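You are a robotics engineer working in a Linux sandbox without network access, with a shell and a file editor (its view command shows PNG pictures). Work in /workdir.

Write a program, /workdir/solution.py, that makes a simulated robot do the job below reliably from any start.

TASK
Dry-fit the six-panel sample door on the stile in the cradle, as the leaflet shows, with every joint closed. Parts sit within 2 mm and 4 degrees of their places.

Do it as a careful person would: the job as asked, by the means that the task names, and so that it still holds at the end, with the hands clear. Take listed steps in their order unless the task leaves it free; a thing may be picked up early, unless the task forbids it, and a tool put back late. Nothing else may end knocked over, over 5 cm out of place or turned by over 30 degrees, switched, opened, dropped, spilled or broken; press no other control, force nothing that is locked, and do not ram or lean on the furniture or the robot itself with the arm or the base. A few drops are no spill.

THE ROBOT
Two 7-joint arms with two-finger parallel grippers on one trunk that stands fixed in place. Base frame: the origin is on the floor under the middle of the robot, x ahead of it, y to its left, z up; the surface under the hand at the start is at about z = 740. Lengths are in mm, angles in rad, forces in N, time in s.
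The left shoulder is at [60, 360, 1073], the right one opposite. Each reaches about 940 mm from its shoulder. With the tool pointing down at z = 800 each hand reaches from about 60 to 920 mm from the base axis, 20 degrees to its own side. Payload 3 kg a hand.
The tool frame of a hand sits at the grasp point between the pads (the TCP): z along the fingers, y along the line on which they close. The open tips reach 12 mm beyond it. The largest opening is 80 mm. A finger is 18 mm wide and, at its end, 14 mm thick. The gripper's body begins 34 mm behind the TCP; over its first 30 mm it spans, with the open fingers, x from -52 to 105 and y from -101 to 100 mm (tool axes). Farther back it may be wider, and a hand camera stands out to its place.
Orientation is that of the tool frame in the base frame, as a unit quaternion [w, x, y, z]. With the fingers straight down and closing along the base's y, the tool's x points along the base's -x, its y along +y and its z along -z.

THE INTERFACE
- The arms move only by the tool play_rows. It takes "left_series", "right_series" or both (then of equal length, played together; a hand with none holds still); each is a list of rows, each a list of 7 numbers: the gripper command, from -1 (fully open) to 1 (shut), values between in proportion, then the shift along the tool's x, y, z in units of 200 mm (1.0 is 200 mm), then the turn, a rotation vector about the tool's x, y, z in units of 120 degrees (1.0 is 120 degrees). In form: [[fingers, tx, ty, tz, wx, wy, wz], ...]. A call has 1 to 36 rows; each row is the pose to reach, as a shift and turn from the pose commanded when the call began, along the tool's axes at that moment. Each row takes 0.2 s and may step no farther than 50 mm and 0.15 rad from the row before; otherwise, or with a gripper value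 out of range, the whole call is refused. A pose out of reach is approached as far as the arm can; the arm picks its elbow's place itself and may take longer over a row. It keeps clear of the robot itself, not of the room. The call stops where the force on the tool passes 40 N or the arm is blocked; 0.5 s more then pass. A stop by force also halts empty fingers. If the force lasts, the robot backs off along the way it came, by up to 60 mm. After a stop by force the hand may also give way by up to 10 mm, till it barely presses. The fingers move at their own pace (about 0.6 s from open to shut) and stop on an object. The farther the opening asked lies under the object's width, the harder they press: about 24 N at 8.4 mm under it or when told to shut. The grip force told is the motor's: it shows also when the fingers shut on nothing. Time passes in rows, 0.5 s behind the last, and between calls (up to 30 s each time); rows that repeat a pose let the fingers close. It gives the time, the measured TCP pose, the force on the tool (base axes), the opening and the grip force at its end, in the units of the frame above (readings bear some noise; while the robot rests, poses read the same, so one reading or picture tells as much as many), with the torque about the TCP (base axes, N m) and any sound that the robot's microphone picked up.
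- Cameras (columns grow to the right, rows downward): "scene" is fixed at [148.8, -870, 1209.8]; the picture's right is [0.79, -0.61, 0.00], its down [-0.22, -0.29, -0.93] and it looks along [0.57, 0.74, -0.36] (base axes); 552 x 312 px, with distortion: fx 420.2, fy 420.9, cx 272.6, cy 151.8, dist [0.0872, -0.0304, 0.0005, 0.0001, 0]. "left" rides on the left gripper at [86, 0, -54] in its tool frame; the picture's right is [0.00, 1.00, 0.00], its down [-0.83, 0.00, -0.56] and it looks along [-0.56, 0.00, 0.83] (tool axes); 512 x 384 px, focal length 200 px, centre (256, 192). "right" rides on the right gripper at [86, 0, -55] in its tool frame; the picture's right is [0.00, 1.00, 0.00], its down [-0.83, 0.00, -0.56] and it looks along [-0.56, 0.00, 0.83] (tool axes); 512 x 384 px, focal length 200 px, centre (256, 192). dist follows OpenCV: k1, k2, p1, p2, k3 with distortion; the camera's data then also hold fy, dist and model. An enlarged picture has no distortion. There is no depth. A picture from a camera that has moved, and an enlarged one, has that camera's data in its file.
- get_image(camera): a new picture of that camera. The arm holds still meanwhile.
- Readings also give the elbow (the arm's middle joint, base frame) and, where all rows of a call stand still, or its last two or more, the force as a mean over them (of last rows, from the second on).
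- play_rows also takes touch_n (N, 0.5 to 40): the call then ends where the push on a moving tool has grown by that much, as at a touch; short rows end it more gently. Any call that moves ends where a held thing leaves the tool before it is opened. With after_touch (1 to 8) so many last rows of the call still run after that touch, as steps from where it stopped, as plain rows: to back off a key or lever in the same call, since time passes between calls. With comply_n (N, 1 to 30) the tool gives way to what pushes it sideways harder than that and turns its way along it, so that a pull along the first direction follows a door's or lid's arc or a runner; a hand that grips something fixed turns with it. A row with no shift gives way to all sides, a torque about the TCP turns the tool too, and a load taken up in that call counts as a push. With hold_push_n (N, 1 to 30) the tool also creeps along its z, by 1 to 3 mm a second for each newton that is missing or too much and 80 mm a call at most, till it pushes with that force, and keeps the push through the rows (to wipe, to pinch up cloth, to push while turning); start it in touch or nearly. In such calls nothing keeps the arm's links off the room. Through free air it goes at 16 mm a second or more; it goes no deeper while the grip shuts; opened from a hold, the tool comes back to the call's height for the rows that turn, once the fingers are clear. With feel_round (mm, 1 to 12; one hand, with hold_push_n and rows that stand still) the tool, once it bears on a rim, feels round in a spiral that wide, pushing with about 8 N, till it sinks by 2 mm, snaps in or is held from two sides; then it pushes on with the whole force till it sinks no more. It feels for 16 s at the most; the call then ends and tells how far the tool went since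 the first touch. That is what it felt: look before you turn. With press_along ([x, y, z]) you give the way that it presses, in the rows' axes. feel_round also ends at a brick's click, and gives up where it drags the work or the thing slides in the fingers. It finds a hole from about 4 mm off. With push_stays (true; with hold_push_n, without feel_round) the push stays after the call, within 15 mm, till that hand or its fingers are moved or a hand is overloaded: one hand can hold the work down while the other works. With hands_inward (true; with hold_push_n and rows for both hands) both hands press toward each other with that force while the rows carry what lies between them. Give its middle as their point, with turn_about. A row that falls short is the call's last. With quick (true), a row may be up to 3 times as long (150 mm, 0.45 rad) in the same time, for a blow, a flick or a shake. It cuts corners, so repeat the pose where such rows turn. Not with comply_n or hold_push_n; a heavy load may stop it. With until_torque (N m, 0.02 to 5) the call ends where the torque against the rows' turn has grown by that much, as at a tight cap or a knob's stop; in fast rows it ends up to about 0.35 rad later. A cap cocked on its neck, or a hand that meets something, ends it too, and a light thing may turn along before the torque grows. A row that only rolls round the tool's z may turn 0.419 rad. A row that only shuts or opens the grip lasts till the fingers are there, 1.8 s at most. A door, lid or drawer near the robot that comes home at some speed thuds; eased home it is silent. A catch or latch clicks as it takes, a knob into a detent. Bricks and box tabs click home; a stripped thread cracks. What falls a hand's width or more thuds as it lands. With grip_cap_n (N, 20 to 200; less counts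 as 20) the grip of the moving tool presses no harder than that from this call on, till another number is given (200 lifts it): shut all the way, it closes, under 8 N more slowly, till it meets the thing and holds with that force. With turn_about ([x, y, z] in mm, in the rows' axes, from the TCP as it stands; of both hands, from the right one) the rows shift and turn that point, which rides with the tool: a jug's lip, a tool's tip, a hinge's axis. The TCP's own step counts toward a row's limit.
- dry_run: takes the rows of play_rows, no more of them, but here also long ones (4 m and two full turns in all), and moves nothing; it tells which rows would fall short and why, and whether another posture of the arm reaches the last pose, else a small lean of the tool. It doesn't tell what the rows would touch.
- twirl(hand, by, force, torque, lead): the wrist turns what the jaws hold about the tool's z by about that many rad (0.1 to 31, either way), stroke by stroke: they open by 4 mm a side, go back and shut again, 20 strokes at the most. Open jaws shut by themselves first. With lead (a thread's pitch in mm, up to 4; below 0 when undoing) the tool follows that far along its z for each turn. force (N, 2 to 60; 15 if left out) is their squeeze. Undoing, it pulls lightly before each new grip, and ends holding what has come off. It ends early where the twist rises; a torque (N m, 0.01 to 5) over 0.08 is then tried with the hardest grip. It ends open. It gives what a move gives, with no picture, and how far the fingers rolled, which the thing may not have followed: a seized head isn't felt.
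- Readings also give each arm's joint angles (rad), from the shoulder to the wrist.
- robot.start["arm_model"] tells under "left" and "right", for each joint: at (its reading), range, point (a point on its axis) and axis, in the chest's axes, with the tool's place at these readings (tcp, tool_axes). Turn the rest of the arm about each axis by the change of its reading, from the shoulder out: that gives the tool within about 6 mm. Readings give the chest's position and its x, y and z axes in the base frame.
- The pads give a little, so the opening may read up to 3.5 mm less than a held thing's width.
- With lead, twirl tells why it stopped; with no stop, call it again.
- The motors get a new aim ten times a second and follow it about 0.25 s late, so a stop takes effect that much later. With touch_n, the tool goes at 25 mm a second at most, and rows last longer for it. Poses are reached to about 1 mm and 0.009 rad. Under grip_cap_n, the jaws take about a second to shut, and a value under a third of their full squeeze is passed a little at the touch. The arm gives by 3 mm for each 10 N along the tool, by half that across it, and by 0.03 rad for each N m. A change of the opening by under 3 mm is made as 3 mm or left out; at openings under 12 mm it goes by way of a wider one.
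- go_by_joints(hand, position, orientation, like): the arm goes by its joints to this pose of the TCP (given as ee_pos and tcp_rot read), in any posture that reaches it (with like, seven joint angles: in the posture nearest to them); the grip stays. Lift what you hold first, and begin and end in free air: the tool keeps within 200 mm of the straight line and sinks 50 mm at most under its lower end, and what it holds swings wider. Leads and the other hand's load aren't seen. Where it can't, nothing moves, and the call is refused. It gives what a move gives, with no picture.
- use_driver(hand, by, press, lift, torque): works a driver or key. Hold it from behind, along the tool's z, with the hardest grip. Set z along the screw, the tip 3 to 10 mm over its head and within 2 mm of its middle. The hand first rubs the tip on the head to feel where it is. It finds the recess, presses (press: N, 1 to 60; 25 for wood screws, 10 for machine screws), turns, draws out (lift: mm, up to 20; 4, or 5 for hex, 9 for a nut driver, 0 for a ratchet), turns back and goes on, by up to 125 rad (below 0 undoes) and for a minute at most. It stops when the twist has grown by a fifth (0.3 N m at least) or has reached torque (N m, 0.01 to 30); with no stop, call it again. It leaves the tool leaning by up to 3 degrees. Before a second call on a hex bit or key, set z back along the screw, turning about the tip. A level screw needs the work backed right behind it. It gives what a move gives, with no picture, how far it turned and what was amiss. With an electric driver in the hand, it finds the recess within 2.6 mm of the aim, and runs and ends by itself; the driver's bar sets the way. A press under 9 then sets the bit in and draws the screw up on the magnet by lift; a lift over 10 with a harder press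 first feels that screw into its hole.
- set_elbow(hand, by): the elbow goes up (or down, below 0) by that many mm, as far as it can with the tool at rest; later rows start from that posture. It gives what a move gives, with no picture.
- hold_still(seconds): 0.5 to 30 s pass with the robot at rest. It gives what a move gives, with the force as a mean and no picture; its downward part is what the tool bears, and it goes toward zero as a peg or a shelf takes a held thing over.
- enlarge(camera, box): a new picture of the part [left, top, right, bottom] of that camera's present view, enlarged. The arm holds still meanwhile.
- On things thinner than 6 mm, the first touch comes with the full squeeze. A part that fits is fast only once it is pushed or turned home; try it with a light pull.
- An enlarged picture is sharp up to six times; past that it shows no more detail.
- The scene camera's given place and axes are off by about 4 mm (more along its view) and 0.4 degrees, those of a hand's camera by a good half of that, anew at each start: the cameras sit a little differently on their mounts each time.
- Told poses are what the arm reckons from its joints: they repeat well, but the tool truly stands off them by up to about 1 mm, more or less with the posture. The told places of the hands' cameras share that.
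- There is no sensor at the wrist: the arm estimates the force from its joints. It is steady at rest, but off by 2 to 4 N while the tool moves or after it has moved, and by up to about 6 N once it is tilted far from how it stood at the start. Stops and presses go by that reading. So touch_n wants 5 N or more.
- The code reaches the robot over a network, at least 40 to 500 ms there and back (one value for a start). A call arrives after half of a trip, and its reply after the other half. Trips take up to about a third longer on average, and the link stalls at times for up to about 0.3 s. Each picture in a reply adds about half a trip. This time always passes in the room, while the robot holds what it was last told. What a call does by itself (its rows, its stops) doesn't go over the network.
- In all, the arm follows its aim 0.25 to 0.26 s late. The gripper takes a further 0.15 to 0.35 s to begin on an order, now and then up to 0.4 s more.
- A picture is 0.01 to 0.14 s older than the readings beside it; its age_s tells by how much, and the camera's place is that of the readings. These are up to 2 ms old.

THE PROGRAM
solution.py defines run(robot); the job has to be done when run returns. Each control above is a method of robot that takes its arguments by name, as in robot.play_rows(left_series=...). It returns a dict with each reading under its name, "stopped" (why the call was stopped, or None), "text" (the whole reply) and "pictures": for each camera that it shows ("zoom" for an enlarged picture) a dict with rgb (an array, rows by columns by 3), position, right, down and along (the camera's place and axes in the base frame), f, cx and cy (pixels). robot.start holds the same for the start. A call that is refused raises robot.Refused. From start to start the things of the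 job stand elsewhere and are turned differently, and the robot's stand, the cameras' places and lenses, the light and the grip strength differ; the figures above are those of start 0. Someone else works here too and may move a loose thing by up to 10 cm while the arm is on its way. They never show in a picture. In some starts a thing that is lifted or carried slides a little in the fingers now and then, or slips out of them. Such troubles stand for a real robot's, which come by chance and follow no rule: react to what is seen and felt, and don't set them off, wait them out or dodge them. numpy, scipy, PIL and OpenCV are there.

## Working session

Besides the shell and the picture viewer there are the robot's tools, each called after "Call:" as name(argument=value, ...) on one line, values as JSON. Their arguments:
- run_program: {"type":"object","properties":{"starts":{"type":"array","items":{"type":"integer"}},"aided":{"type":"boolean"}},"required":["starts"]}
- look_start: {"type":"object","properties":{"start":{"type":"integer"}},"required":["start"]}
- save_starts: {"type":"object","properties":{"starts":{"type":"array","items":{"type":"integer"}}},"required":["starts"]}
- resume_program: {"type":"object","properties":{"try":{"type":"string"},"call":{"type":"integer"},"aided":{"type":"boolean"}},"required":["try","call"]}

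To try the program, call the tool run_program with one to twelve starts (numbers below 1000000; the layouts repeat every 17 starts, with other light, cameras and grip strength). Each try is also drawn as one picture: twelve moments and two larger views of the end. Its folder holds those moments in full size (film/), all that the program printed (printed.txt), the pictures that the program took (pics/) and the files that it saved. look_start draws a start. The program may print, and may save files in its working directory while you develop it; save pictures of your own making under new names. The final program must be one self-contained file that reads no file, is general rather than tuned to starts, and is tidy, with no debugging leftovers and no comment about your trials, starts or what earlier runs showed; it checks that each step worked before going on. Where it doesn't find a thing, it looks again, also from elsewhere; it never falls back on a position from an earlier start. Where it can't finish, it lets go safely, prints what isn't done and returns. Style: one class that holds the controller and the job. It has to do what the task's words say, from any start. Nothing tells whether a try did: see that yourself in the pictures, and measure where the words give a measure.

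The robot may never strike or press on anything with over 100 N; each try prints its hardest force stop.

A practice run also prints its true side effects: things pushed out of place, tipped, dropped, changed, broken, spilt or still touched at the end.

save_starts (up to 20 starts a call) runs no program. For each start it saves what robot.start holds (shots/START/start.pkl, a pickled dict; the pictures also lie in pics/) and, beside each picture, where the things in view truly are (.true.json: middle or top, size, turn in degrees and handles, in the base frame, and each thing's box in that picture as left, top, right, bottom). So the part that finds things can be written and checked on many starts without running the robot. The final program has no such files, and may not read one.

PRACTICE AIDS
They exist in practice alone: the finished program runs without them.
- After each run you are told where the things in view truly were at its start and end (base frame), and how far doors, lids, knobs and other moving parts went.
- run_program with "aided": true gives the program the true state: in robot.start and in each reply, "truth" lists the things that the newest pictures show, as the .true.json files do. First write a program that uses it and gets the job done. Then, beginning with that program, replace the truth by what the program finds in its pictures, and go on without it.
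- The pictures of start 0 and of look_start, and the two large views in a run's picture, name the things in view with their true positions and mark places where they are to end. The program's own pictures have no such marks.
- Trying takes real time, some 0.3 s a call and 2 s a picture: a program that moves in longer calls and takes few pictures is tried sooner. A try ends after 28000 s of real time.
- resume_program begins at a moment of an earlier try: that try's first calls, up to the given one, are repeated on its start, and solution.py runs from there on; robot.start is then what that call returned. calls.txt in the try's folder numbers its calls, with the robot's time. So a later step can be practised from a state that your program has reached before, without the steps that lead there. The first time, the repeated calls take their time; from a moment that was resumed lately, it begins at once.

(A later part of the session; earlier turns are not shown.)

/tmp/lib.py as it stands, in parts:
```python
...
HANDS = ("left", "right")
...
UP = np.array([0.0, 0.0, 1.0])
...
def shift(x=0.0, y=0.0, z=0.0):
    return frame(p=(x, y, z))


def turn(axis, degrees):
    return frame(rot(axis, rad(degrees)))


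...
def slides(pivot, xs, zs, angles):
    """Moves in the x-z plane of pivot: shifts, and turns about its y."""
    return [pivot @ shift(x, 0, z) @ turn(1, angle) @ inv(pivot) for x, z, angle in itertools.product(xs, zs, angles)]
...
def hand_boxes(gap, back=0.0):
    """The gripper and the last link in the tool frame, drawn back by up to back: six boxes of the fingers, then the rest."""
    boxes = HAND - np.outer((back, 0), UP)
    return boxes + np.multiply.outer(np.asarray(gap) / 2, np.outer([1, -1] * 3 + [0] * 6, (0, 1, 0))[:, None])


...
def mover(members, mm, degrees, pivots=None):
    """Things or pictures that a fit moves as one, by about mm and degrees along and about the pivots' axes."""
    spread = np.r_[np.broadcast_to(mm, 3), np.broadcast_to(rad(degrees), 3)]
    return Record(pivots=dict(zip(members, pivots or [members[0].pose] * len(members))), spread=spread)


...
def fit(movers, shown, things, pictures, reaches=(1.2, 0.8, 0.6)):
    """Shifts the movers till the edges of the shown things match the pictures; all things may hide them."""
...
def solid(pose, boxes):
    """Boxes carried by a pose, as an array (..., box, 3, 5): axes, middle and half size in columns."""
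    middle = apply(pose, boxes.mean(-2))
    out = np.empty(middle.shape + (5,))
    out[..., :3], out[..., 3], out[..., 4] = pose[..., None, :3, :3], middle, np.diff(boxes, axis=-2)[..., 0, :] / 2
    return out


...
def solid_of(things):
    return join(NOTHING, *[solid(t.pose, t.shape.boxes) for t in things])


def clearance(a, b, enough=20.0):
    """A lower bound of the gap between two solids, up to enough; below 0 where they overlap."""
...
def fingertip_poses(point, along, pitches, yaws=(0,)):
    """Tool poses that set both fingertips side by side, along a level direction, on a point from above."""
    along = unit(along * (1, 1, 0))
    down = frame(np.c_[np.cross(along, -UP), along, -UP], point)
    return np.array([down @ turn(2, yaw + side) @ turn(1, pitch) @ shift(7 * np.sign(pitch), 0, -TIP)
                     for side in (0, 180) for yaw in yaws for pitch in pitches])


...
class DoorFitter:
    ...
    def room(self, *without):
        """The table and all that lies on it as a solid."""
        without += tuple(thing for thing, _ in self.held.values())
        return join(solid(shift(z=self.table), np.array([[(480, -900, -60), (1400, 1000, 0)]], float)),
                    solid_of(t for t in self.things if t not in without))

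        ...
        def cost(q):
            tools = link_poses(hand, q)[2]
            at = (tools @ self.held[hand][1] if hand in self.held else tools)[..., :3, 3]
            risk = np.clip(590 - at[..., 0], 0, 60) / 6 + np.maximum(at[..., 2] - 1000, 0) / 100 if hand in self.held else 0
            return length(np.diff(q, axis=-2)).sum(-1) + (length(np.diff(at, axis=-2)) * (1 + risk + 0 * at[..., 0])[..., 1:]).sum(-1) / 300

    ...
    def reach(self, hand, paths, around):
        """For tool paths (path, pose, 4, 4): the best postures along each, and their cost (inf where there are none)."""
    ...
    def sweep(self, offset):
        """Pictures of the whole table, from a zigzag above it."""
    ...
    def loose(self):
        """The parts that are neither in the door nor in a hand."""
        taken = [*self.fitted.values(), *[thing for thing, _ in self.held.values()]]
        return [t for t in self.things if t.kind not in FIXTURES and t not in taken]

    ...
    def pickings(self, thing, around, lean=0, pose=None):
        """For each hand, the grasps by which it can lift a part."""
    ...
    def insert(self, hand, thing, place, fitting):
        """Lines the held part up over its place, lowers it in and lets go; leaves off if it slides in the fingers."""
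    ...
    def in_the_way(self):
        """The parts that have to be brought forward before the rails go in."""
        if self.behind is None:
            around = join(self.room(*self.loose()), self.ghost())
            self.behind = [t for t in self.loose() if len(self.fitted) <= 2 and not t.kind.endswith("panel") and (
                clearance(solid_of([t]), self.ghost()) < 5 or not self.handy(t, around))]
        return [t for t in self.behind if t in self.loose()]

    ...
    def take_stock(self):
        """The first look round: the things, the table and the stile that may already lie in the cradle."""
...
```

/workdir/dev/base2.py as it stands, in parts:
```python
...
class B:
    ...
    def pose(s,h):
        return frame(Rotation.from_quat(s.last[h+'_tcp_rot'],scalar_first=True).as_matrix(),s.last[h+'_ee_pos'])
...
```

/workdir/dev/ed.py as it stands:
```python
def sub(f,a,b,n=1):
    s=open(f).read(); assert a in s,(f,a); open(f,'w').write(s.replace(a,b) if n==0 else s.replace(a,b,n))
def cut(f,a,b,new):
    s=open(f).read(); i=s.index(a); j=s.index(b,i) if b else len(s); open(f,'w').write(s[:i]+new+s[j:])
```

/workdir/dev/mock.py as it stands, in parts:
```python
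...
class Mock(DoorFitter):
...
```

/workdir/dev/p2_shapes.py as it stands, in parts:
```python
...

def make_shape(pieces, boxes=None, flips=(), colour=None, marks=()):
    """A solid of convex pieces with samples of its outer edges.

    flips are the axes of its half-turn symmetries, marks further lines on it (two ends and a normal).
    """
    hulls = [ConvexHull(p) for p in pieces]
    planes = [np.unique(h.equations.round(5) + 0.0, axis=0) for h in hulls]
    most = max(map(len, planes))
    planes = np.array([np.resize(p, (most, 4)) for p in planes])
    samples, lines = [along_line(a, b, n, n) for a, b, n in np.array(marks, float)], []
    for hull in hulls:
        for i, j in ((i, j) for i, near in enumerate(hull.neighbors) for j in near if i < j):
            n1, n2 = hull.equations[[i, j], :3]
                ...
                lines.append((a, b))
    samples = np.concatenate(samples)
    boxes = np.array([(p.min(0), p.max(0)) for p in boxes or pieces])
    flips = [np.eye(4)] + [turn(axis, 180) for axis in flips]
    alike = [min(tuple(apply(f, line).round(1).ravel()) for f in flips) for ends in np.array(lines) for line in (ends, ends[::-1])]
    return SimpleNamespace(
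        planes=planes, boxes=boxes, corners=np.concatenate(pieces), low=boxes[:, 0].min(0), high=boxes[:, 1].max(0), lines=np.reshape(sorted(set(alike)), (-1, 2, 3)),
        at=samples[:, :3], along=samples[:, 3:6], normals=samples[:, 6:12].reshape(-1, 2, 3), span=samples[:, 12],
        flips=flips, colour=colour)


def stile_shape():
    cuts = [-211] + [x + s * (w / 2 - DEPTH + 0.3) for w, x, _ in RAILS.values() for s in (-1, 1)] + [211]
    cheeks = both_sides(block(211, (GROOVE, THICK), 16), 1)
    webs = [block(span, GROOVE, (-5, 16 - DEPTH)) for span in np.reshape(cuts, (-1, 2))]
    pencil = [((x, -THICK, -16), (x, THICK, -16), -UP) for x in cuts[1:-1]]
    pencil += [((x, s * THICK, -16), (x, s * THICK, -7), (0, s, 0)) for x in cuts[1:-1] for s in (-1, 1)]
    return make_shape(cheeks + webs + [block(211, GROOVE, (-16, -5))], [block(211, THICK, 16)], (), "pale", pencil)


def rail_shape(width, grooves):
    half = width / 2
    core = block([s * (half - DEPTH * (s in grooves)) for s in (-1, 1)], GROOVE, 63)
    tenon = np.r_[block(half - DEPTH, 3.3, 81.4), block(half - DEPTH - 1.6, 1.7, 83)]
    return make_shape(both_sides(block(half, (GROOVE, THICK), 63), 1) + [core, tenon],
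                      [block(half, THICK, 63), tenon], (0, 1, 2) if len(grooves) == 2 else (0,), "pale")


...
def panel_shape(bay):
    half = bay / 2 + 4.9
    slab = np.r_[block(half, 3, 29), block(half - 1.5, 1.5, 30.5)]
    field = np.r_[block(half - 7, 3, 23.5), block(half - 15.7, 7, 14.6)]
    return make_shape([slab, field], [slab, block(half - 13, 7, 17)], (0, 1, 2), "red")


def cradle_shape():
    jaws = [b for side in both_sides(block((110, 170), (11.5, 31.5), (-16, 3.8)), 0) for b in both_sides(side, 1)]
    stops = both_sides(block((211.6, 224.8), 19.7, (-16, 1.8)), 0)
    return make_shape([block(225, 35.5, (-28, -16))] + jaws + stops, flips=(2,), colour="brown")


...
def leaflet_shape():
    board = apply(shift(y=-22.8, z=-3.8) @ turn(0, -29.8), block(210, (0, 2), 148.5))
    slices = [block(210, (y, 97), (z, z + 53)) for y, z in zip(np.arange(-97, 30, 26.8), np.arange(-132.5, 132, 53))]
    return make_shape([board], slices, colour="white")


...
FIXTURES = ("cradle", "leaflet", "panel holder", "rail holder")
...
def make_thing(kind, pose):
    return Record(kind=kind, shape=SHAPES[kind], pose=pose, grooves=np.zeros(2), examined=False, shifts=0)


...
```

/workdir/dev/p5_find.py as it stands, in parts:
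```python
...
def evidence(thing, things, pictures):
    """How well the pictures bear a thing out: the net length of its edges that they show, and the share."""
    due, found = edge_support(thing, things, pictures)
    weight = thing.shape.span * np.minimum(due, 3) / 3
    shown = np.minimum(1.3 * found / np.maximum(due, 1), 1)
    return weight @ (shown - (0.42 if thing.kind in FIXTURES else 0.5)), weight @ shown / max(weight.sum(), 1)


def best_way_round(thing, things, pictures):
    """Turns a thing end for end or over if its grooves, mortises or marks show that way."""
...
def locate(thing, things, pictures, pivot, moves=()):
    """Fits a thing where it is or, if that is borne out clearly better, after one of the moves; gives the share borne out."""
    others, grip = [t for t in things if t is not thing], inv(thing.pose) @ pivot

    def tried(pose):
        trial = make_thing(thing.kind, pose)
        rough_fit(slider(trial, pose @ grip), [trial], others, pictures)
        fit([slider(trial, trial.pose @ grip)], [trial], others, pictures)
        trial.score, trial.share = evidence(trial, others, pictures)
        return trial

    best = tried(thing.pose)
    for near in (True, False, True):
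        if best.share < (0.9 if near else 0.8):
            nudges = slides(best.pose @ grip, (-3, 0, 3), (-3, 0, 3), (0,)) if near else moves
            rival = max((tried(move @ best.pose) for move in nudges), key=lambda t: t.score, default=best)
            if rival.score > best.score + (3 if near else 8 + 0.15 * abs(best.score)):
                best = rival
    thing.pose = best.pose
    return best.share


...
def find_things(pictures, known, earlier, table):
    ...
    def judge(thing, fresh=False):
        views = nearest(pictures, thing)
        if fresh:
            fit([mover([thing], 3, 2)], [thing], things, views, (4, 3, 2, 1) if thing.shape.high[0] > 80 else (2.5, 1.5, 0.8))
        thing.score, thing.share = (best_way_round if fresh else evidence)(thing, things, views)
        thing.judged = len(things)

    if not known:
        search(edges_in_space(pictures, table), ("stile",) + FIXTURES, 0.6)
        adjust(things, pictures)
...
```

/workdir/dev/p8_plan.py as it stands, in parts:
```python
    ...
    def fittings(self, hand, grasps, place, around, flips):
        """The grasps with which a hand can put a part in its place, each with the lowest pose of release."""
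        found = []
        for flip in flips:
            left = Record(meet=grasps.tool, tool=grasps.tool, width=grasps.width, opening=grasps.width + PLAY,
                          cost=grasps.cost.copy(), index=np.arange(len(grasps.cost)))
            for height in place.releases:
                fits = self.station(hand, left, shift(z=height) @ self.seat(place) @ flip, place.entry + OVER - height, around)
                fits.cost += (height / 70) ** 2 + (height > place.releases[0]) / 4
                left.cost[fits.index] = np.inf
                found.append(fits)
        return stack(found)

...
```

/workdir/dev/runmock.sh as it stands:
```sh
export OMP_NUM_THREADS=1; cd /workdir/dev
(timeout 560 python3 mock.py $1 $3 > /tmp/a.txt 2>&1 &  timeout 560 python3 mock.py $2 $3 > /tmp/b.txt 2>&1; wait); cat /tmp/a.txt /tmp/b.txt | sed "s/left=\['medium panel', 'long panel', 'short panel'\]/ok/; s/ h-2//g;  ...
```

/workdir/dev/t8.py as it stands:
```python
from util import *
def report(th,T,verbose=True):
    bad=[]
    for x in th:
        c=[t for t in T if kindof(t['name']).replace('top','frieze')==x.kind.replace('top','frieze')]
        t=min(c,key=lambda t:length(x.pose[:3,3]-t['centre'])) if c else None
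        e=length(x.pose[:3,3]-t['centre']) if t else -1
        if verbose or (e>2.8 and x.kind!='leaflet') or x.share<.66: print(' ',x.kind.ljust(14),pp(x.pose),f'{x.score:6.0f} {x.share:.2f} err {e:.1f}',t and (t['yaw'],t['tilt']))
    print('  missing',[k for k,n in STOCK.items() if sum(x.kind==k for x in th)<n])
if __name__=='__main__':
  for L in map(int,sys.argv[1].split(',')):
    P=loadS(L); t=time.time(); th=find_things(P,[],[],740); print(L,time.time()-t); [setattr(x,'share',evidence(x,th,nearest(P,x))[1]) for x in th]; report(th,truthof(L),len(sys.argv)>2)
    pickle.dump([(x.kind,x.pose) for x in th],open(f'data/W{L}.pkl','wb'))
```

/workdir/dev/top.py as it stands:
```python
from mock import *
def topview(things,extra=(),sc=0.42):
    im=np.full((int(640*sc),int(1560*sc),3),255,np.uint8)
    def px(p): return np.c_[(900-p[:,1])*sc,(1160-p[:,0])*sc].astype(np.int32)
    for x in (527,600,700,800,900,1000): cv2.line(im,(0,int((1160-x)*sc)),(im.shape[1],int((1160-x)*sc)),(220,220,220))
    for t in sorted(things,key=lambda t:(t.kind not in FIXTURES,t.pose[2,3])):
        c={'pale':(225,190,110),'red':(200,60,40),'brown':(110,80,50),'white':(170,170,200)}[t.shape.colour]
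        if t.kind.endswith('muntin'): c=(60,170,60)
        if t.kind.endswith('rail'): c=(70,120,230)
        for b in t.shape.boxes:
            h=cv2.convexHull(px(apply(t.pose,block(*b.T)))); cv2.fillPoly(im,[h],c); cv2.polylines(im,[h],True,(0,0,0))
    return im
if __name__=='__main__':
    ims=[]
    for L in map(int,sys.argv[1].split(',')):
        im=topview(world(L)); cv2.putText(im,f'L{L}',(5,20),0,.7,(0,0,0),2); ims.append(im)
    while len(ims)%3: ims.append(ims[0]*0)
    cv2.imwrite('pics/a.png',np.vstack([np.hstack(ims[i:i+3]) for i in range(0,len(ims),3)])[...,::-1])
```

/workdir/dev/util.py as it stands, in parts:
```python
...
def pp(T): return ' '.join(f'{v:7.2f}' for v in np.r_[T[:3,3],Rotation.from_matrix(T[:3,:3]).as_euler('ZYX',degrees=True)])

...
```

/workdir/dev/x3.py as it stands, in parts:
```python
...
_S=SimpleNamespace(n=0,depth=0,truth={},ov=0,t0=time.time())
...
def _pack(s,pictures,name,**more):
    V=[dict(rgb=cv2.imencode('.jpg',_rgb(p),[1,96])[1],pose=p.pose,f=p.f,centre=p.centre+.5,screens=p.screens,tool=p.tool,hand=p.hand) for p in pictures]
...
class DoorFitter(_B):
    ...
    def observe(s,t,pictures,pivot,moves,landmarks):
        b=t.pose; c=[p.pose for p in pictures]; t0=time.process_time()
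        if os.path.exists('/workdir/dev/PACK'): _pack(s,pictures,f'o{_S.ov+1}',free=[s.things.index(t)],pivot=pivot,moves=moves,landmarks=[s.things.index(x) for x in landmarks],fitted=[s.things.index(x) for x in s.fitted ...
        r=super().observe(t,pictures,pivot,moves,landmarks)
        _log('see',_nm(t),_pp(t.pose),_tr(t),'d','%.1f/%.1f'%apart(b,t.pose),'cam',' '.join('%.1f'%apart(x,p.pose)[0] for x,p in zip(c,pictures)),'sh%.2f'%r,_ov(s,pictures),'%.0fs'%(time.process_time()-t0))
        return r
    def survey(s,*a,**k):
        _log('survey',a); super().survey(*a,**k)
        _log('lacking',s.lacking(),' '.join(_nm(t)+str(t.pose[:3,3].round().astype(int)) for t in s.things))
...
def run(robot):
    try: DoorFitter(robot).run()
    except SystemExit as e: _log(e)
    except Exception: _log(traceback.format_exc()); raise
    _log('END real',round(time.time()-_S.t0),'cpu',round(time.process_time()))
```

```bash
cd /workdir/dev; cat > /tmp/e.py <<'EOF'
import sys; sys.path.insert(0,'/workdir/dev')
from ed import *
sub('p2_shapes.py',"flips=flips, colour=colour)","flips=flips, twins=[turn(1, 90)] * int(abs(np.diff(boxes[0, 1, ::2]))[0] < 3 and boxes[0, 1, 1] == 3))")
s=open('p2_shapes.py').read()
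s=s.replace("twins=[turn(1, 90)] * int(abs(np.diff(boxes[0, 1, ::2]))[0] < 3 and boxes[0, 1, 1] == 3))","twins=twins)")
s=s.replace("flips=(), colour=None, marks=()):","flips=(), marks=(), twins=()):")
s=s.replace("    flips are the axes of its half-turn symmetries, marks further lines on it (two ends and a normal).\n","    flips are the axes of its half-turn symmetries, marks further lines on it (two ends and a normal),\n    twins the turns after which it looks nearly the same.\n")
s=s.replace(', (), "pale", pencil)',', marks=pencil)').replace(', "pale")',')').replace(', colour="brown"','').replace(', colour="white"','')
s=s.replace('(0, 1, 2), "red")','(0, 1, 2), twins=[turn(1, 90)] * (half < 35))')
open('p2_shapes.py','w').write(s)
sub('top.py',"c={'pale':(225,190,110),'red':(200,60,40),'brown':(110,80,50),'white':(170,170,200)}[t.shape.colour]","c=(200,60,40) if t.kind.endswith('panel') else (170,170,200) if t.kind=='leaflet' else (110,80,50) if t.kind in FIXTURES else (225,190,110)")
cut('p5_find.py',"    best = tried(thing.pose)\n","    thing.pose = best.pose\n",'''    best = tried(thing.pose)
    for stage, enough in (("near", 0.9), ("twin", 0.95), ("far", 0.8), ("near", 0.9)):
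        if best.share < enough:
            poses = {"near": [move @ best.pose for move in slides(best.pose @ grip, (-3, 0, 3), (-3, 0, 3), (0,))],
                     "twin": [best.pose @ twin for twin in thing.shape.twins],
                     "far": [move @ best.pose for move in moves]}[stage]
            rival = max(map(tried, poses), key=lambda t: t.score, default=best)
            if rival.score > best.score + (3 if stage == "near" else 8 + 0.15 * abs(best.score)):
                best = rival
''')
cut('p5_find.py',"        if fresh:\n            fit([mover([thing], 3, 2)]","        thing.judged = len(things)",'''        if fresh:
            rivals = [make_thing(thing.kind, thing.pose @ twin) for twin in (np.eye(4), *thing.shape.twins)]
            for rival in rivals:
                fit([mover([rival], 3, 2)], [rival], things, views, (4, 3, 2, 1) if thing.shape.high[0] > 80 else (2.5, 1.5, 0.8))
            thing.pose = max(rivals, key=lambda rival: best_way_round(rival, things, views)).pose
        thing.score, thing.share = evidence(thing, things, views)
''')
sub('p8_plan.py',"fits.cost += (height / 70) ** 2 + (height > place.releases[0]) / 4","fits.cost += (height / 70) ** 2 + (height > place.releases[0]) / 4 + 8 * (height > 95)")
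sub('x3.py',"    def survey(s,*a,**k):\n","""    def sweep(s,*a):
        P=super().sweep(*a); _pack(s,P,f'sweep{_S.n}'); return P
    def circle(s,*a):
        P=super().circle(*a); _pack(s,P,f'circle{_S.n}'); return P
    def survey(s,*a,**k):
""")
sub('x3.py',"'cpu',round(time.process_time()))","'cpu',round(time.process_time()),'MB',__import__('resource').getrusage(0).ru_maxrss//1000)")
EOF
python3 /tmp/e.py; export OMP_NUM_THREADS=1; sed -n '/^def locate/,/return best.share/p' p5_find.py; (python3 t8.py 0,1,2,3,4,5,6,7,8 > /tmp/a.txt & python3 t8.py 9,10,11,12,13,14,15,16 > /tmp/b.txt; wait); cat /tmp/a.txt /tmp/b.txt
```

```text
def locate(thing, things, pictures, pivot, moves=()):
    """Fits a thing where it is or, if that is borne out clearly better, after one of the moves; gives the share borne out."""
    others, grip = [t for t in things if t is not thing], inv(thing.pose) @ pivot

    def tried(pose):
        trial = make_thing(thing.kind, pose)
        rough_fit(slider(trial, pose @ grip), [trial], others, pictures)
        fit([slider(trial, trial.pose @ grip)], [trial], others, pictures)
        trial.score, trial.share = evidence(trial, others, pictures)
        return trial

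    best = tried(thing.pose)
    for stage, enough in (("near", 0.9), ("twin", 0.95), ("far", 0.8), ("near", 0.9)):
        if best.share < enough:
            poses = {"near": [move @ best.pose for move in slides(best.pose @ grip, (-3, 0, 3), (-3, 0, 3), (0,))],
                     "twin": [best.pose @ twin for twin in thing.shape.twins],
                     "far": [move @ best.pose for move in moves]}[stage]
            rival = max(map(tried, poses), key=lambda t: t.score, default=best)
            if rival.score > best.score + (3 if stage == "near" else 8 + 0.15 * abs(best.score)):
                best = rival
    thing.pose = best.pose
    return best.share
0 33.3918662071228
  frieze rail     742.63   43.55  754.06    2.29   89.40  -97.47    112 0.64 err 1.1 (116.0, 90)
  missing ['leaflet']
1 28.31621742248535
  missing []
2 30.626461505889893
  missing []
3 26.513575553894043
  missing []
4 30.693823099136353
  missing ['short panel']
5 25.946174144744873
  missing []Traceback (most recent call last):
  File "/workdir/dev/t8.py", line 12, in <module>
    P=loadS(L); t=time.time(); th=find_things(P,[],[],740); print(L,time.time()-t); [setattr(x,'share',evidence(x,th,nearest(P,x))[1]) for x in th]; report(th,truthof(L),len(sys.argv)>2)
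  File "/workdir/dev/util.py", line 63, in loadS
    def loadS(L): return unpack(pickle.load(open(f'data/S{L}.pkl','rb')))
                                            ~~~~^^^^^^^^^^^^^^^^^^^^^^^
FileNotFoundError: [Errno 2] No such file or directory: 'data/S9.pkl'
Traceback (most recent call last):
  File "/workdir/dev/t8.py", line 12, in <module>
    P=loadS(L); t=time.time(); th=find_things(P,[],[],740); print(L,time.time()-t); [setattr(x,'share',evidence(x,th,nearest(P,x))[1]) for x in th]; report(th,truthof(L),len(sys.argv)>2)
  File "/workdir/dev/util.py", line 63, in loadS
    def loadS(L): return unpack(pickle.load(open(f'data/S{L}.pkl','rb')))
                                            ~~~~^^^^^^^^^^^^^^^^^^^^^^^
FileNotFoundError: [Errno 2] No such file or directory: 'data/S6.pkl'
```

```bash
cd /workdir/dev; export OMP_NUM_THREADS=1; ls ../data | tr '\n' ' '; (python3 t8.py 4 v > /tmp/a.txt; python3 t8.py 7,8 >> /tmp/a.txt & python3 t8.py 10,12,13,15,16 > /tmp/b.txt 2>&1; wait); cat /tmp/a.txt /tmp/b.txt
```

```text
L0.pkl L1.pkl L10.pkl L11.pkl L12.pkl L13.pkl L14.pkl L15.pkl L16.pkl L2.pkl L3.pkl L4.pkl L5.pkl L6.pkl L7.pkl L8.pkl L9.pkl M1.pkl M1fit.pkl S0.pkl S1.pkl S10.pkl S12.pkl S13.pkl S15.pkl S2.pkl S3.pkl S4.pkl S5.pkl S7.pkl S8.pkl W0.pkl W1.pkl W10.pkl W11.pkl W12.pkl W13.pkl W14.pkl W15.pkl W16.pkl W2.pkl W3.pkl W4.pkl W5.pkl W6.pkl W7.pkl W8.pkl W9.pkl truth.pkl 4 30.866295099258423
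  rail holder     680.33  494.17  752.57   89.93   -0.10   -0.18   1000 0.96 err 1.7 (-90.0, 0)
  stile           820.11  149.14  767.09  -90.04    0.01    0.64    589 0.84 err 1.3 (-90.0, 0)
  stile           754.76  147.49  755.12  -93.01    0.05 -179.75    588 0.86 err 2.7 (-93.0, 180)
  cradle          819.58  149.02  767.10  -90.04    0.03    1.08    830 0.91 err -1.0 None
  panel holder    689.63 -223.93  754.00   51.91   -0.25   -0.17    474 0.77 err 0.6 (-128.0, 0)
  leaflet        1008.73 -143.41  878.10  -95.44   -0.09    0.39    275 0.91 err 5.1 (-95.0, 0)
  top rail        587.49  338.77  749.62  -83.14    0.74  -89.95    343 0.83 err 1.9 (-83.0, 90)
  long panel      720.64 -305.60  779.21   51.84   -0.24    0.20    335 0.79 err 0.6 (-128.0, 0)
  bottom rail     716.29  625.34  750.17   86.99   -1.05  -90.06    285 0.80 err 1.1 (87.0, 90)
  long panel      658.21 -142.29  779.13   51.92   -0.12   -0.21    282 0.83 err 0.8 (-128.0, 0)
  medium muntin   631.92  218.03  751.57   73.68    0.15    0.39    232 0.83 err 1.7 (-106.0, 0)
  short panel     584.16 -236.60  778.83   51.83   -0.20   -0.11    198 0.86 err 0.5 (-128.0, 0)
  lock rail       902.78  432.78  750.20 -110.76   -0.07  -89.82    317 0.75 err 1.5 (-111.0, 90)
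  frieze rail     781.82  666.95  750.11 -104.62    1.22  -90.04    234 0.76 err 1.6 (-105.0, 90)
  long muntin     655.74   80.88  751.66  128.87   -0.02  179.87    212 0.85 err 1.4 (129.0, 0)
  medium panel    652.34 -271.03  778.61   51.83   -0.18   -0.44    179 0.84 err 1.1 (-128.0, 0)
  medium panel    726.59 -176.95  779.21   51.92   -0.11   -0.90    176 0.77 err 0.6 (-128.0, 0)
  short muntin    585.37  -24.36  751.96 -111.23    0.03    0.01    105 0.79 err 1.3 (-111.0, 0)
  missing ['short panel']
7 27.1117742061615
  short muntin    663.92   69.57  752.40  -91.55   -0.44   -0.28     56 0.61 err 2.6 (-92.0, 0)
  missing []
8 28.355958223342896
  medium muntin   614.11   93.23  752.00   49.60    0.05    0.04    136 0.69 err 3.2 (50.0, 0)
  missing []
10 28.85412621498108
  missing []
12 31.32675790786743
  missing []
13 29.668580770492554
  missing []
15 31.81653356552124
  missing []
Traceback (most recent call last):
  File "/workdir/dev/t8.py", line 12, in <module>
    P=loadS(L); t=time.time(); th=find_things(P,[],[],740); print(L,time.time()-t); [setattr(x,'share',evidence(x,th,nearest(P,x))[1]) for x in th]; report(th,truthof(L),len(sys.argv)>2)
  File "/workdir/dev/util.py", line 63, in loadS
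    def loadS(L): return unpack(pickle.load(open(f'data/S{L}.pkl','rb')))
                                            ~~~~^^^^^^^^^^^^^^^^^^^^^^^
FileNotFoundError: [Errno 2] No such file or directory: 'data/S16.pkl'
```

```bash
cd /workdir/dev; W=1000 bash runmock.sh 0,1,2,3,4,6,7,9 10,11,12,13,14,15,16 press
```

```text
L0 21s legs408 left=[] | stile r1c1 aside[675 -27 ] | drag bottomR [ -0 150 ][-40 150 ] | stile r1c1 aside[ 634 -253 ] | longM r1c1 aside[ 622 -583 ] | drag friezeR [   0 -150 ][   0 -150 ] | drag lockR [0 0 ][-120 -0 ] | lockR l1c3 lean10 aside[633 108 ] | friezeR r1c1 in1 | lockR l1c1 in1 | bottomR l0c1 in0 | topR r0c1 in0 | shortP r1c1 in1 h90 | longP r1c1 in1 h90 | medP r1c1 pass in2 h52 | shortM r1c1 in1 h62 | medM l1c1 in1 h62 | longM r1c1 in1 h62 | shortP r1c1 in1 h16 | longP r1c1 in1 h24 | medP r1c1 pass in1 h24 | stile r1c1 in1
L1 21s legs389 left=[] | drag medM [-0 90 ][-0 90 ] | stile l1c1 in1 | stile l1c1 aside[660 91 ] | topR l0c1 in0 | friezeR l0c1 in0 | lockR l0c1 in0 | bottomR l1c1 pass pass in1 | medP l1c1 in1 h90 | longP l1c1 in1 h90 | shortP r1c1 pass in2 h72 | longM l1c1 in1 h62 | shortM r1c1 in1 h62 | medM l1c2 in1 h62 | longP r1c1 in1 h29 | shortP r1c1 in1 h24 | medP r1c1 pass in1 | stile l1c1 in1
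L2 20s legs371 left=[] | drag topR [-10 15 ][-20 30 ] | topR l0c6 lean10 aside[621 -51 ] | drag friezeR [-0 30 ][-0 30 ] | friezeR l0c1 in0 | topR l0c1 in0 | bottomR l0c1 in0 | lockR l0c1 in0 | medP r1c1 pass in1 h72 | longP r1c1 pass in2 h72 | shortP r1c1 pass in2 h72 | medM l1c1 in1 h42 | longM l1c1 in1 h62 | shortM r1c1 in1 h62 | longP r1c1 in1 h29 | medP r1c1 pass in1 | shortP r1c1 in1 h24 | stile r1c6 in1
L3 18s legs379 left=[] | drag stile [0 0 ][-20 -0 ] | stile l1c1 aside[ 568 -180 ] | lockR l0c1 in0 | friezeR l0c1 in0 | topR l0c2 in0 | bottomR l0c1 pass pass in1 | medP r1c1 pass in1 h72 | longP r1c1 pass in2 h52 | shortP r1c1 pass in2 h72 | medM l1c1 in1 h42 | longM l1c1 in1 h62 | shortM r1c1 in1 h62 | longP r1c1 in1 h29 | medP r1c1 pass in1 | shortP r1c3 lean10 in1 h24 | stile l1c1 in1
L4 20s legs374 left=[] | lockR l0c2 in0 | topR l0c1 in0 | stile l1c1 aside[552 329 ] | friezeR l0c2 in0 | bottomR l0c1 pass pass in1 | longP l1c1 in1 h90 | medP r1c1 pass in1 h72 | shortP r1c1 pass in2 h72 | medM l1c1 in1 h42 | longM l1c1 in1 h28 | shortM l1c2 in1 h62 | medP r1c1 pass in1 | longP r1c1 pass in1 h16 | shortP r1c1 in1 h29 | stile l1c1 in1
L6 20s legs229 left=['short muntin'] | lockR l0c1 in0 | bottomR l0c1 in0 | topR r0c1 in0 | stile r1c1 aside[615 120 ] | friezeR r0c4 in0 | medP r1c1 pass in2 h72 | longP r1c1 pass in2 h52 | shortP r1c1 pass pass in2 h72 | medM r1c1 pass in2 h28 | longM r1c1 pass in2 h28
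L7 20s legs204 left=['long muntin'] | friezeR l0c1 in0 | topR l0c1 in0 | bottomR l0c3 in0 | drag lockR [0 0 ][-20 -0 ] | lockR l0c1 in0 | medP l1c1 in1 h90 | longP l1c1 in1 h90 | shortP r1c1 pass in2 h72 | medM l1c1 in1 h42 | shortM r1c2 in1 h62
L9 4s legs11 left=['stile'] | stile r1c1 aside[ 559 -375 ] | drag bottomR [0 0 ][-20 -0 ]
L10 17s legs365 left=[] | stile l1c1 aside[698 160 ] | shortM l1c6 aside[571 75 ] | topR l0c1 in0 | friezeR l0c1 in0 | lockR l0c1 in0 | bottomR l0c2 in0 | medP l1c1 in1 h72 | longP l1c1 in1 h90 | shortP r1c1 pass in2 h72 | medM l1c1 in1 h42 | longM l1c1 in1 h62 | shortM l1c2 in1 h62 | medP r1c1 pass in1 | longP r1c1 pass in1 h16 | shortP r1c1 in1 h29 | stile l1c1 in1
L11 17s legs361 left=[] | shortM r1c3 aside[580 -44 ] | drag bottomR [-40 105 ][-80 210 ] | friezeR l0c1 in0 | lockR l0c1 in0 | bottomR l0c2 in0 | topR l1c1 pass in1 | shortP r1c1 in1 h90 | medP r1c1 pass in1 h72 | longP l1c1 pass in2 h72 | medM l1c1 in1 h42 | shortM r1c1 in1 h62 | longM l1c1 in1 h62 | shortP r1c2 in1 h16 | longP r1c1 in1 h24 | medP r1c1 pass in1 h16 | stile l1c1 in1
L12 61s legs218 left=['long muntin'] | stile l1c1 aside[684 179 ] | drag topR [ -0 180 ][ -0 180 ] | drag shortM [ -0 210 ][-20 210 ] | shortM l1c5 lean10 aside[578 113 ] | drag topR [  0 -60 ][  0 -60 ] | friezeR l0c1 in0 | lockR l0c1 in0 | bottomR l0c2 in0 | topR l0c5 lean10 in0 | medP l1c1 in1 h72 | longP l1c1 in1 h90 | shortP r1c1 pass in2 h72 | medM l1c1 in1 h42 | shortM l1c1 in1 h62
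L13 20s legs388 left=[] | medM l1c1 aside[630 -75 ] | topR r0c3 aside[ 744 -525 ] | stile l1c12 lean18 pass pass in1 | topR r0c1 in0 | friezeR l0c1 in0 | lockR l0c1 in0 | bottomR l0c2 in0 | longP l1c1 in1 h90 | medP r1c1 pass in1 h72 | shortP r1c1 pass in2 h72 | medM l1c1 in1 h42 | shortM r1c1 in1 h62 | longM l1c1 in1 h62 | longP r1c1 in1 h29 | shortP r1c1 in1 h24 | medP r1c1 pass in1 | stile l1c1 in1
L14 20s legs341 left=[] | drag friezeR [ -10 -105 ][ -20 -210 ] | friezeR l0c4 in0 | topR l0c1 in0 | bottomR l0c2 in0 | lockR l0c1 in0 | medP l1c1 in1 h72 | longP l1c1 in1 h72 | shortP r1c1 pass in2 h72 | longM l1c1 in1 h28 | medM l1c1 in1 h28 !nopress | shortM l1c1 in1 h62 | medP r1c1 pass in1 | longP r1c1 pass in1 | shortP r1c1 pass in1 h24 | stile l1c1 in1
L15 18s legs399 left=[] | stile r1c3 aside[558 172 ] | stile r2c7 pass in1 | bottomR l1c1 in1 | lockR l0c2 in0 | topR l1c1 pass in0 | friezeR l0c1 in0 | shortP r1c1 in1 h90 | longP r1c1 pass in2 h52 | medP r1c1 pass in1 h90 | medM l1c1 in1 h42 | shortM r1c1 in1 h62 | longM l1c2 in1 h62 | shortP r1c1 in1 h24 | longP r1c1 in1 h29 | medP r1c1 pass in1 h16 | stile l1c1 in1
L16 22s legs390 left=[] | stile l1c1 pass pass in1 | stile r1c2 aside[545 -63 ] | friezeR l0c1 in0 | topR l0c1 in0 | lockR l0c1 in0 | bottomR r0c1 pass in1 | medP l1c1 in1 h72 | longP l1c1 in1 h72 | shortP r1c1 pass in2 h72 | longM l1c1 in1 h28 | medM l1c1 in1 h28 !nopress | shortM l1c1 in1 h62 | medP l1c1 in1 h16 | longP r1c1 pass in1 | shortP r1c1 pass in1 h24 | stile l1c1 in1
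```

```bash
cd /workdir/dev; export OMP_NUM_THREADS=1; python3 top.py 6,7,9,12,13,0; cat t15.py
```

```text
from mock import *
for L in map(int,sys.argv[1].split(',')):
    m=Mock(L); m.take_stock()
    for t in m.in_the_way():
        ar=m.room(t); print(L,t.kind,pp(t.pose))
        for lean in (0,10,18,25,32):
            p=m.pickings(t,ar,lean); p0=m.pickings(t,m.room(*m.things),lean)
            print('   lean',lean,{h:(len(v.cost),v.cost.min(initial=99).round(1)) for h,v in p.items() if len(v.cost)},'alone',{h:(len(v.cost),v.cost.min(initial=99).round(1)) for h,v in p0.items() if len(v.cost)})
```

View /workdir/pics/a.png

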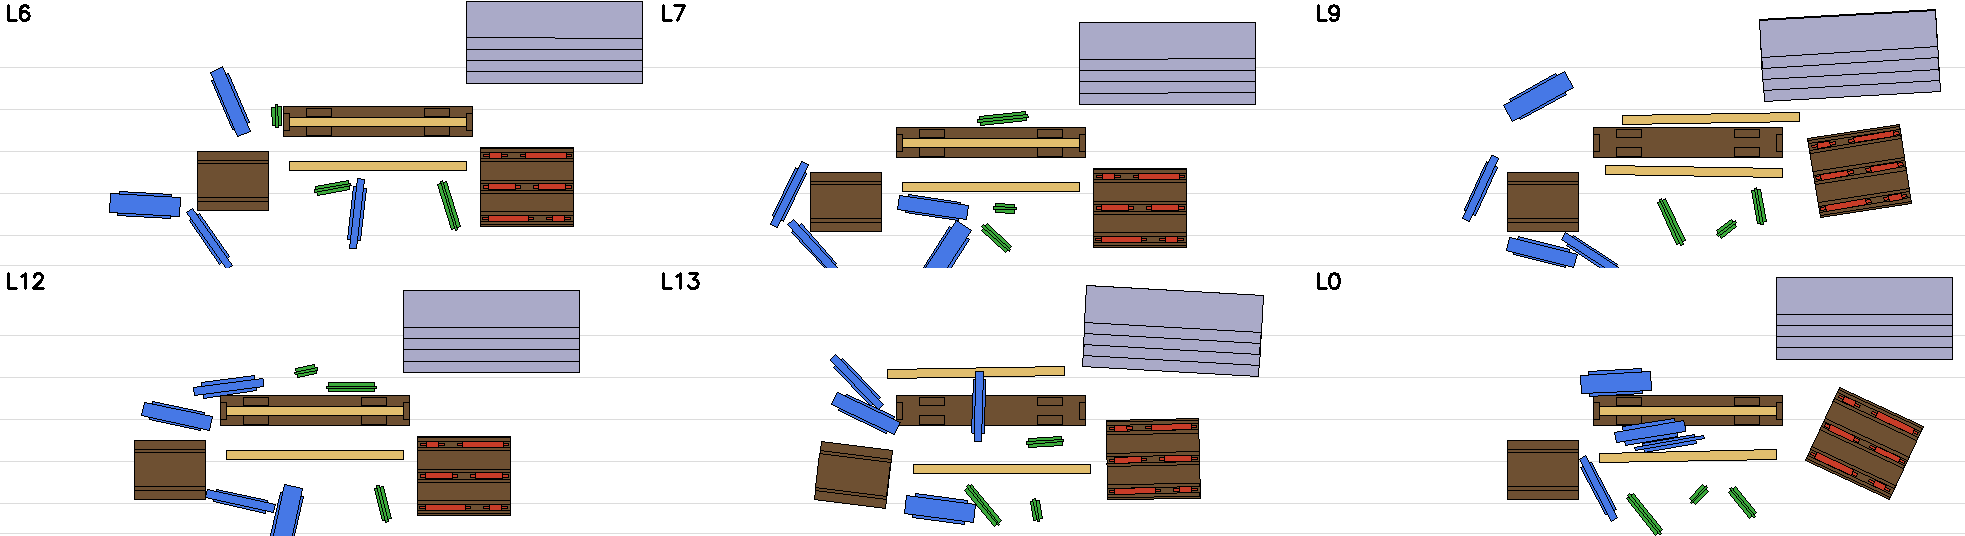

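```bash
cd /workdir/dev; export OMP_NUM_THREADS=1; cat > t16.py <<'EOF'
from mock import *
for L,kind in ((7,'long muntin'),(12,'long muntin'),(9,'stile'),(6,'short muntin'),(13,'stile')):
    m=Mock(L); m.take_stock(); t=max((t for t in m.things if t.kind==kind),key=lambda t:t.pose[0,3])
    ar=m.room(t); print(L,kind,pp(t.pose),'behind',t in m.in_the_way(),'floor',m.floor_space)
    for dy in (0,-60,-120,-180,-240,-300,60,120,180,240,300,360):
        P=shift(0,dy)@t.pose; ar2=m.room(t,*m.loose())
        print('  dy',dy,'gap %.0f'%clearance(solid(P,t.shape.boxes),solid_of(x for x in m.things if x is not t)),[{h[0]:(int((v.cost<6).sum()),float(v.cost.min().round(1))) for h,v in m.pickings(t,ar2,lean,P).items() if len(v.cost)} for lean in (0,10,18)])
    top=t.pose[:3,3]+UP*t.shape.high[2]; tips=fingertip_poses(top,t.pose[:3,0],(0,-20,20,-35,35,-50,50),(0,-25,25))
    ok=clearance(solid(tips,hand_boxes(20)),ar,6)>4
    print('  tips',ok.sum(),{h:np.isfinite(m.reach(h,tips[ok,None],ar)[1]).sum() for h in HANDS})
EOF
python3 t16.py | sed 's/np.int64//g'
```

```text
7 long muntin  878.00   72.00  753.00  -84.00    0.00    0.00 behind True floor (array([ 552.  , -530.23]), array([820., 580.]))
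  dy 0 gap 6 [{}, {}, {}]
  dy -60 gap 6 [{}, {}, {}]
  dy -120 gap 6 [{}, {}, {}]
  dy -180 gap 6 [{}, {}, {}]
  dy -240 gap 6 [{}, {}, {}]
  dy -300 gap 17 [{}, {}, {}]
  dy 60 gap 6 [{}, {}, {}]
  dy 120 gap 6 [{}, {}, {}]
  dy 180 gap 6 [{}, {}, {}]
  dy 240 gap 10 [{}, {'l': (24, 3.3)}, {'l': (0, 6.2)}]
  dy 300 gap 16 [{}, {'l': (74, 2.9)}, {'l': (10, 5.6)}]
  dy 360 gap 20 [{}, {'l': (91, 3.1)}, {'l': (12, 5.7)}]
  tips 28 {'left': (1), 'right': (0)}
12 long muntin  876.00   63.00  753.00   90.00    0.00    0.00 behind True floor (array([ 559.  , -480.24]), array([820., 580.]))
  dy 0 gap 9 [{}, {}, {}]
  dy -60 gap 9 [{}, {}, {}]
  dy -120 gap 9 [{}, {}, {}]
  dy -180 gap 9 [{}, {}, {}]
  dy -240 gap 20 [{}, {}, {}]
  dy -300 gap 20 [{}, {}, {}]
  dy 60 gap 9 [{}, {}, {}]
  dy 120 gap 10 [{}, {}, {}]
  dy 180 gap -12 [{}, {}, {}]
  dy 240 gap -24 [{}, {}, {}]
  dy 300 gap -26 [{}, {'l': (23, 3.1)}, {'l': (2, 5.9)}]
  dy 360 gap -26 [{}, {'l': (66, 2.9)}, {'l': (10, 5.7)}]
  tips 25 {'left': (1), 'right': (0)}
9 stile  878.00  -55.00  756.00  -89.00    0.00    0.00 behind True floor (array([ 552.  , -600.35]), array([820., 493.]))
  dy 0 gap 8 [{}, {}, {}]
  dy -60 gap 8 [{}, {}, {}]
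  dy -120 gap 8 [{}, {}, {}]
  dy -180 gap 8 [{}, {}, {}]
  dy -240 gap 7 [{}, {}, {}]
  dy -300 gap 6 [{}, {}, {}]
  dy 60 gap 8 [{}, {}, {}]
  dy 120 gap 9 [{}, {'l': (0, 9.2)}, {'l': (0, 10.9)}]
  dy 180 gap 10 [{}, {'l': (4, 5.6)}, {'l': (0, 7.2)}]
  dy 240 gap -8 [{}, {'l': (31, 3.4)}, {'l': (7, 5.0)}]
  dy 300 gap -14 [{}, {'l': (65, 2.8)}, {'l': (35, 4.2)}]
  dy 360 gap -14 [{}, {'l': (100, 2.6)}, {'l': (61, 4.2)}]
  tips 30 {'left': (0), 'right': (4)}
6 short muntin  883.00  241.00  753.00 -178.00    0.00    0.00 behind True floor (array([ 591.  , -629.95]), array([870., 555.]))
  dy 0 gap 4 [{}, {}, {}]
  dy -60 gap -14 [{}, {}, {}]
  dy -120 gap -14 [{}, {}, {}]
  dy -180 gap -14 [{}, {}, {}]
  dy -240 gap -14 [{}, {}, {}]
  dy -300 gap -14 [{}, {}, {}]
  dy 60 gap -4 [{'l': (15, 0.7)}, {}, {}]
  dy 120 gap -18 [{'l': (22, 0.6)}, {}, {}]
  dy 180 gap 20 [{'l': (22, 0.6)}, {}, {}]
  dy 240 gap 20 [{'l': (30, 0.6)}, {}, {}]
  dy 300 gap 20 [{'l': (30, 0.6)}, {}, {}]
  dy 360 gap 20 [{'l': (22, 1.0)}, {}, {}]
  tips 7 {'left': (0), 'right': (0)}
13 stile  911.00  136.00  756.00   91.00    0.00    0.00 behind True floor (array([ 583.  , -545.31]), array([820. , 520.9]))
  dy 0 gap 0 [{}, {}, {'l': (0, 11.9)}]
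  dy -60 gap -2 [{}, {}, {}]
  dy -120 gap -5 [{}, {}, {}]
  dy -180 gap -8 [{}, {}, {}]
  dy -240 gap -12 [{}, {}, {}]
  dy -300 gap -15 [{}, {}, {}]
  dy 60 gap -0 [{}, {}, {'l': (0, 9.2)}]
  dy 120 gap -29 [{}, {}, {'l': (0, 8.0)}]
  dy 180 gap -29 [{}, {}, {'l': (0, 6.2)}]
  dy 240 gap -29 [{}, {}, {'l': (2, 5.7)}]
  dy 300 gap -28 [{}, {}, {'l': (0, 6.5)}]
  dy 360 gap -28 [{}, {}, {'l': (0, 8.8)}]
  tips 0 {'left': (0), 'right': (0)}
```

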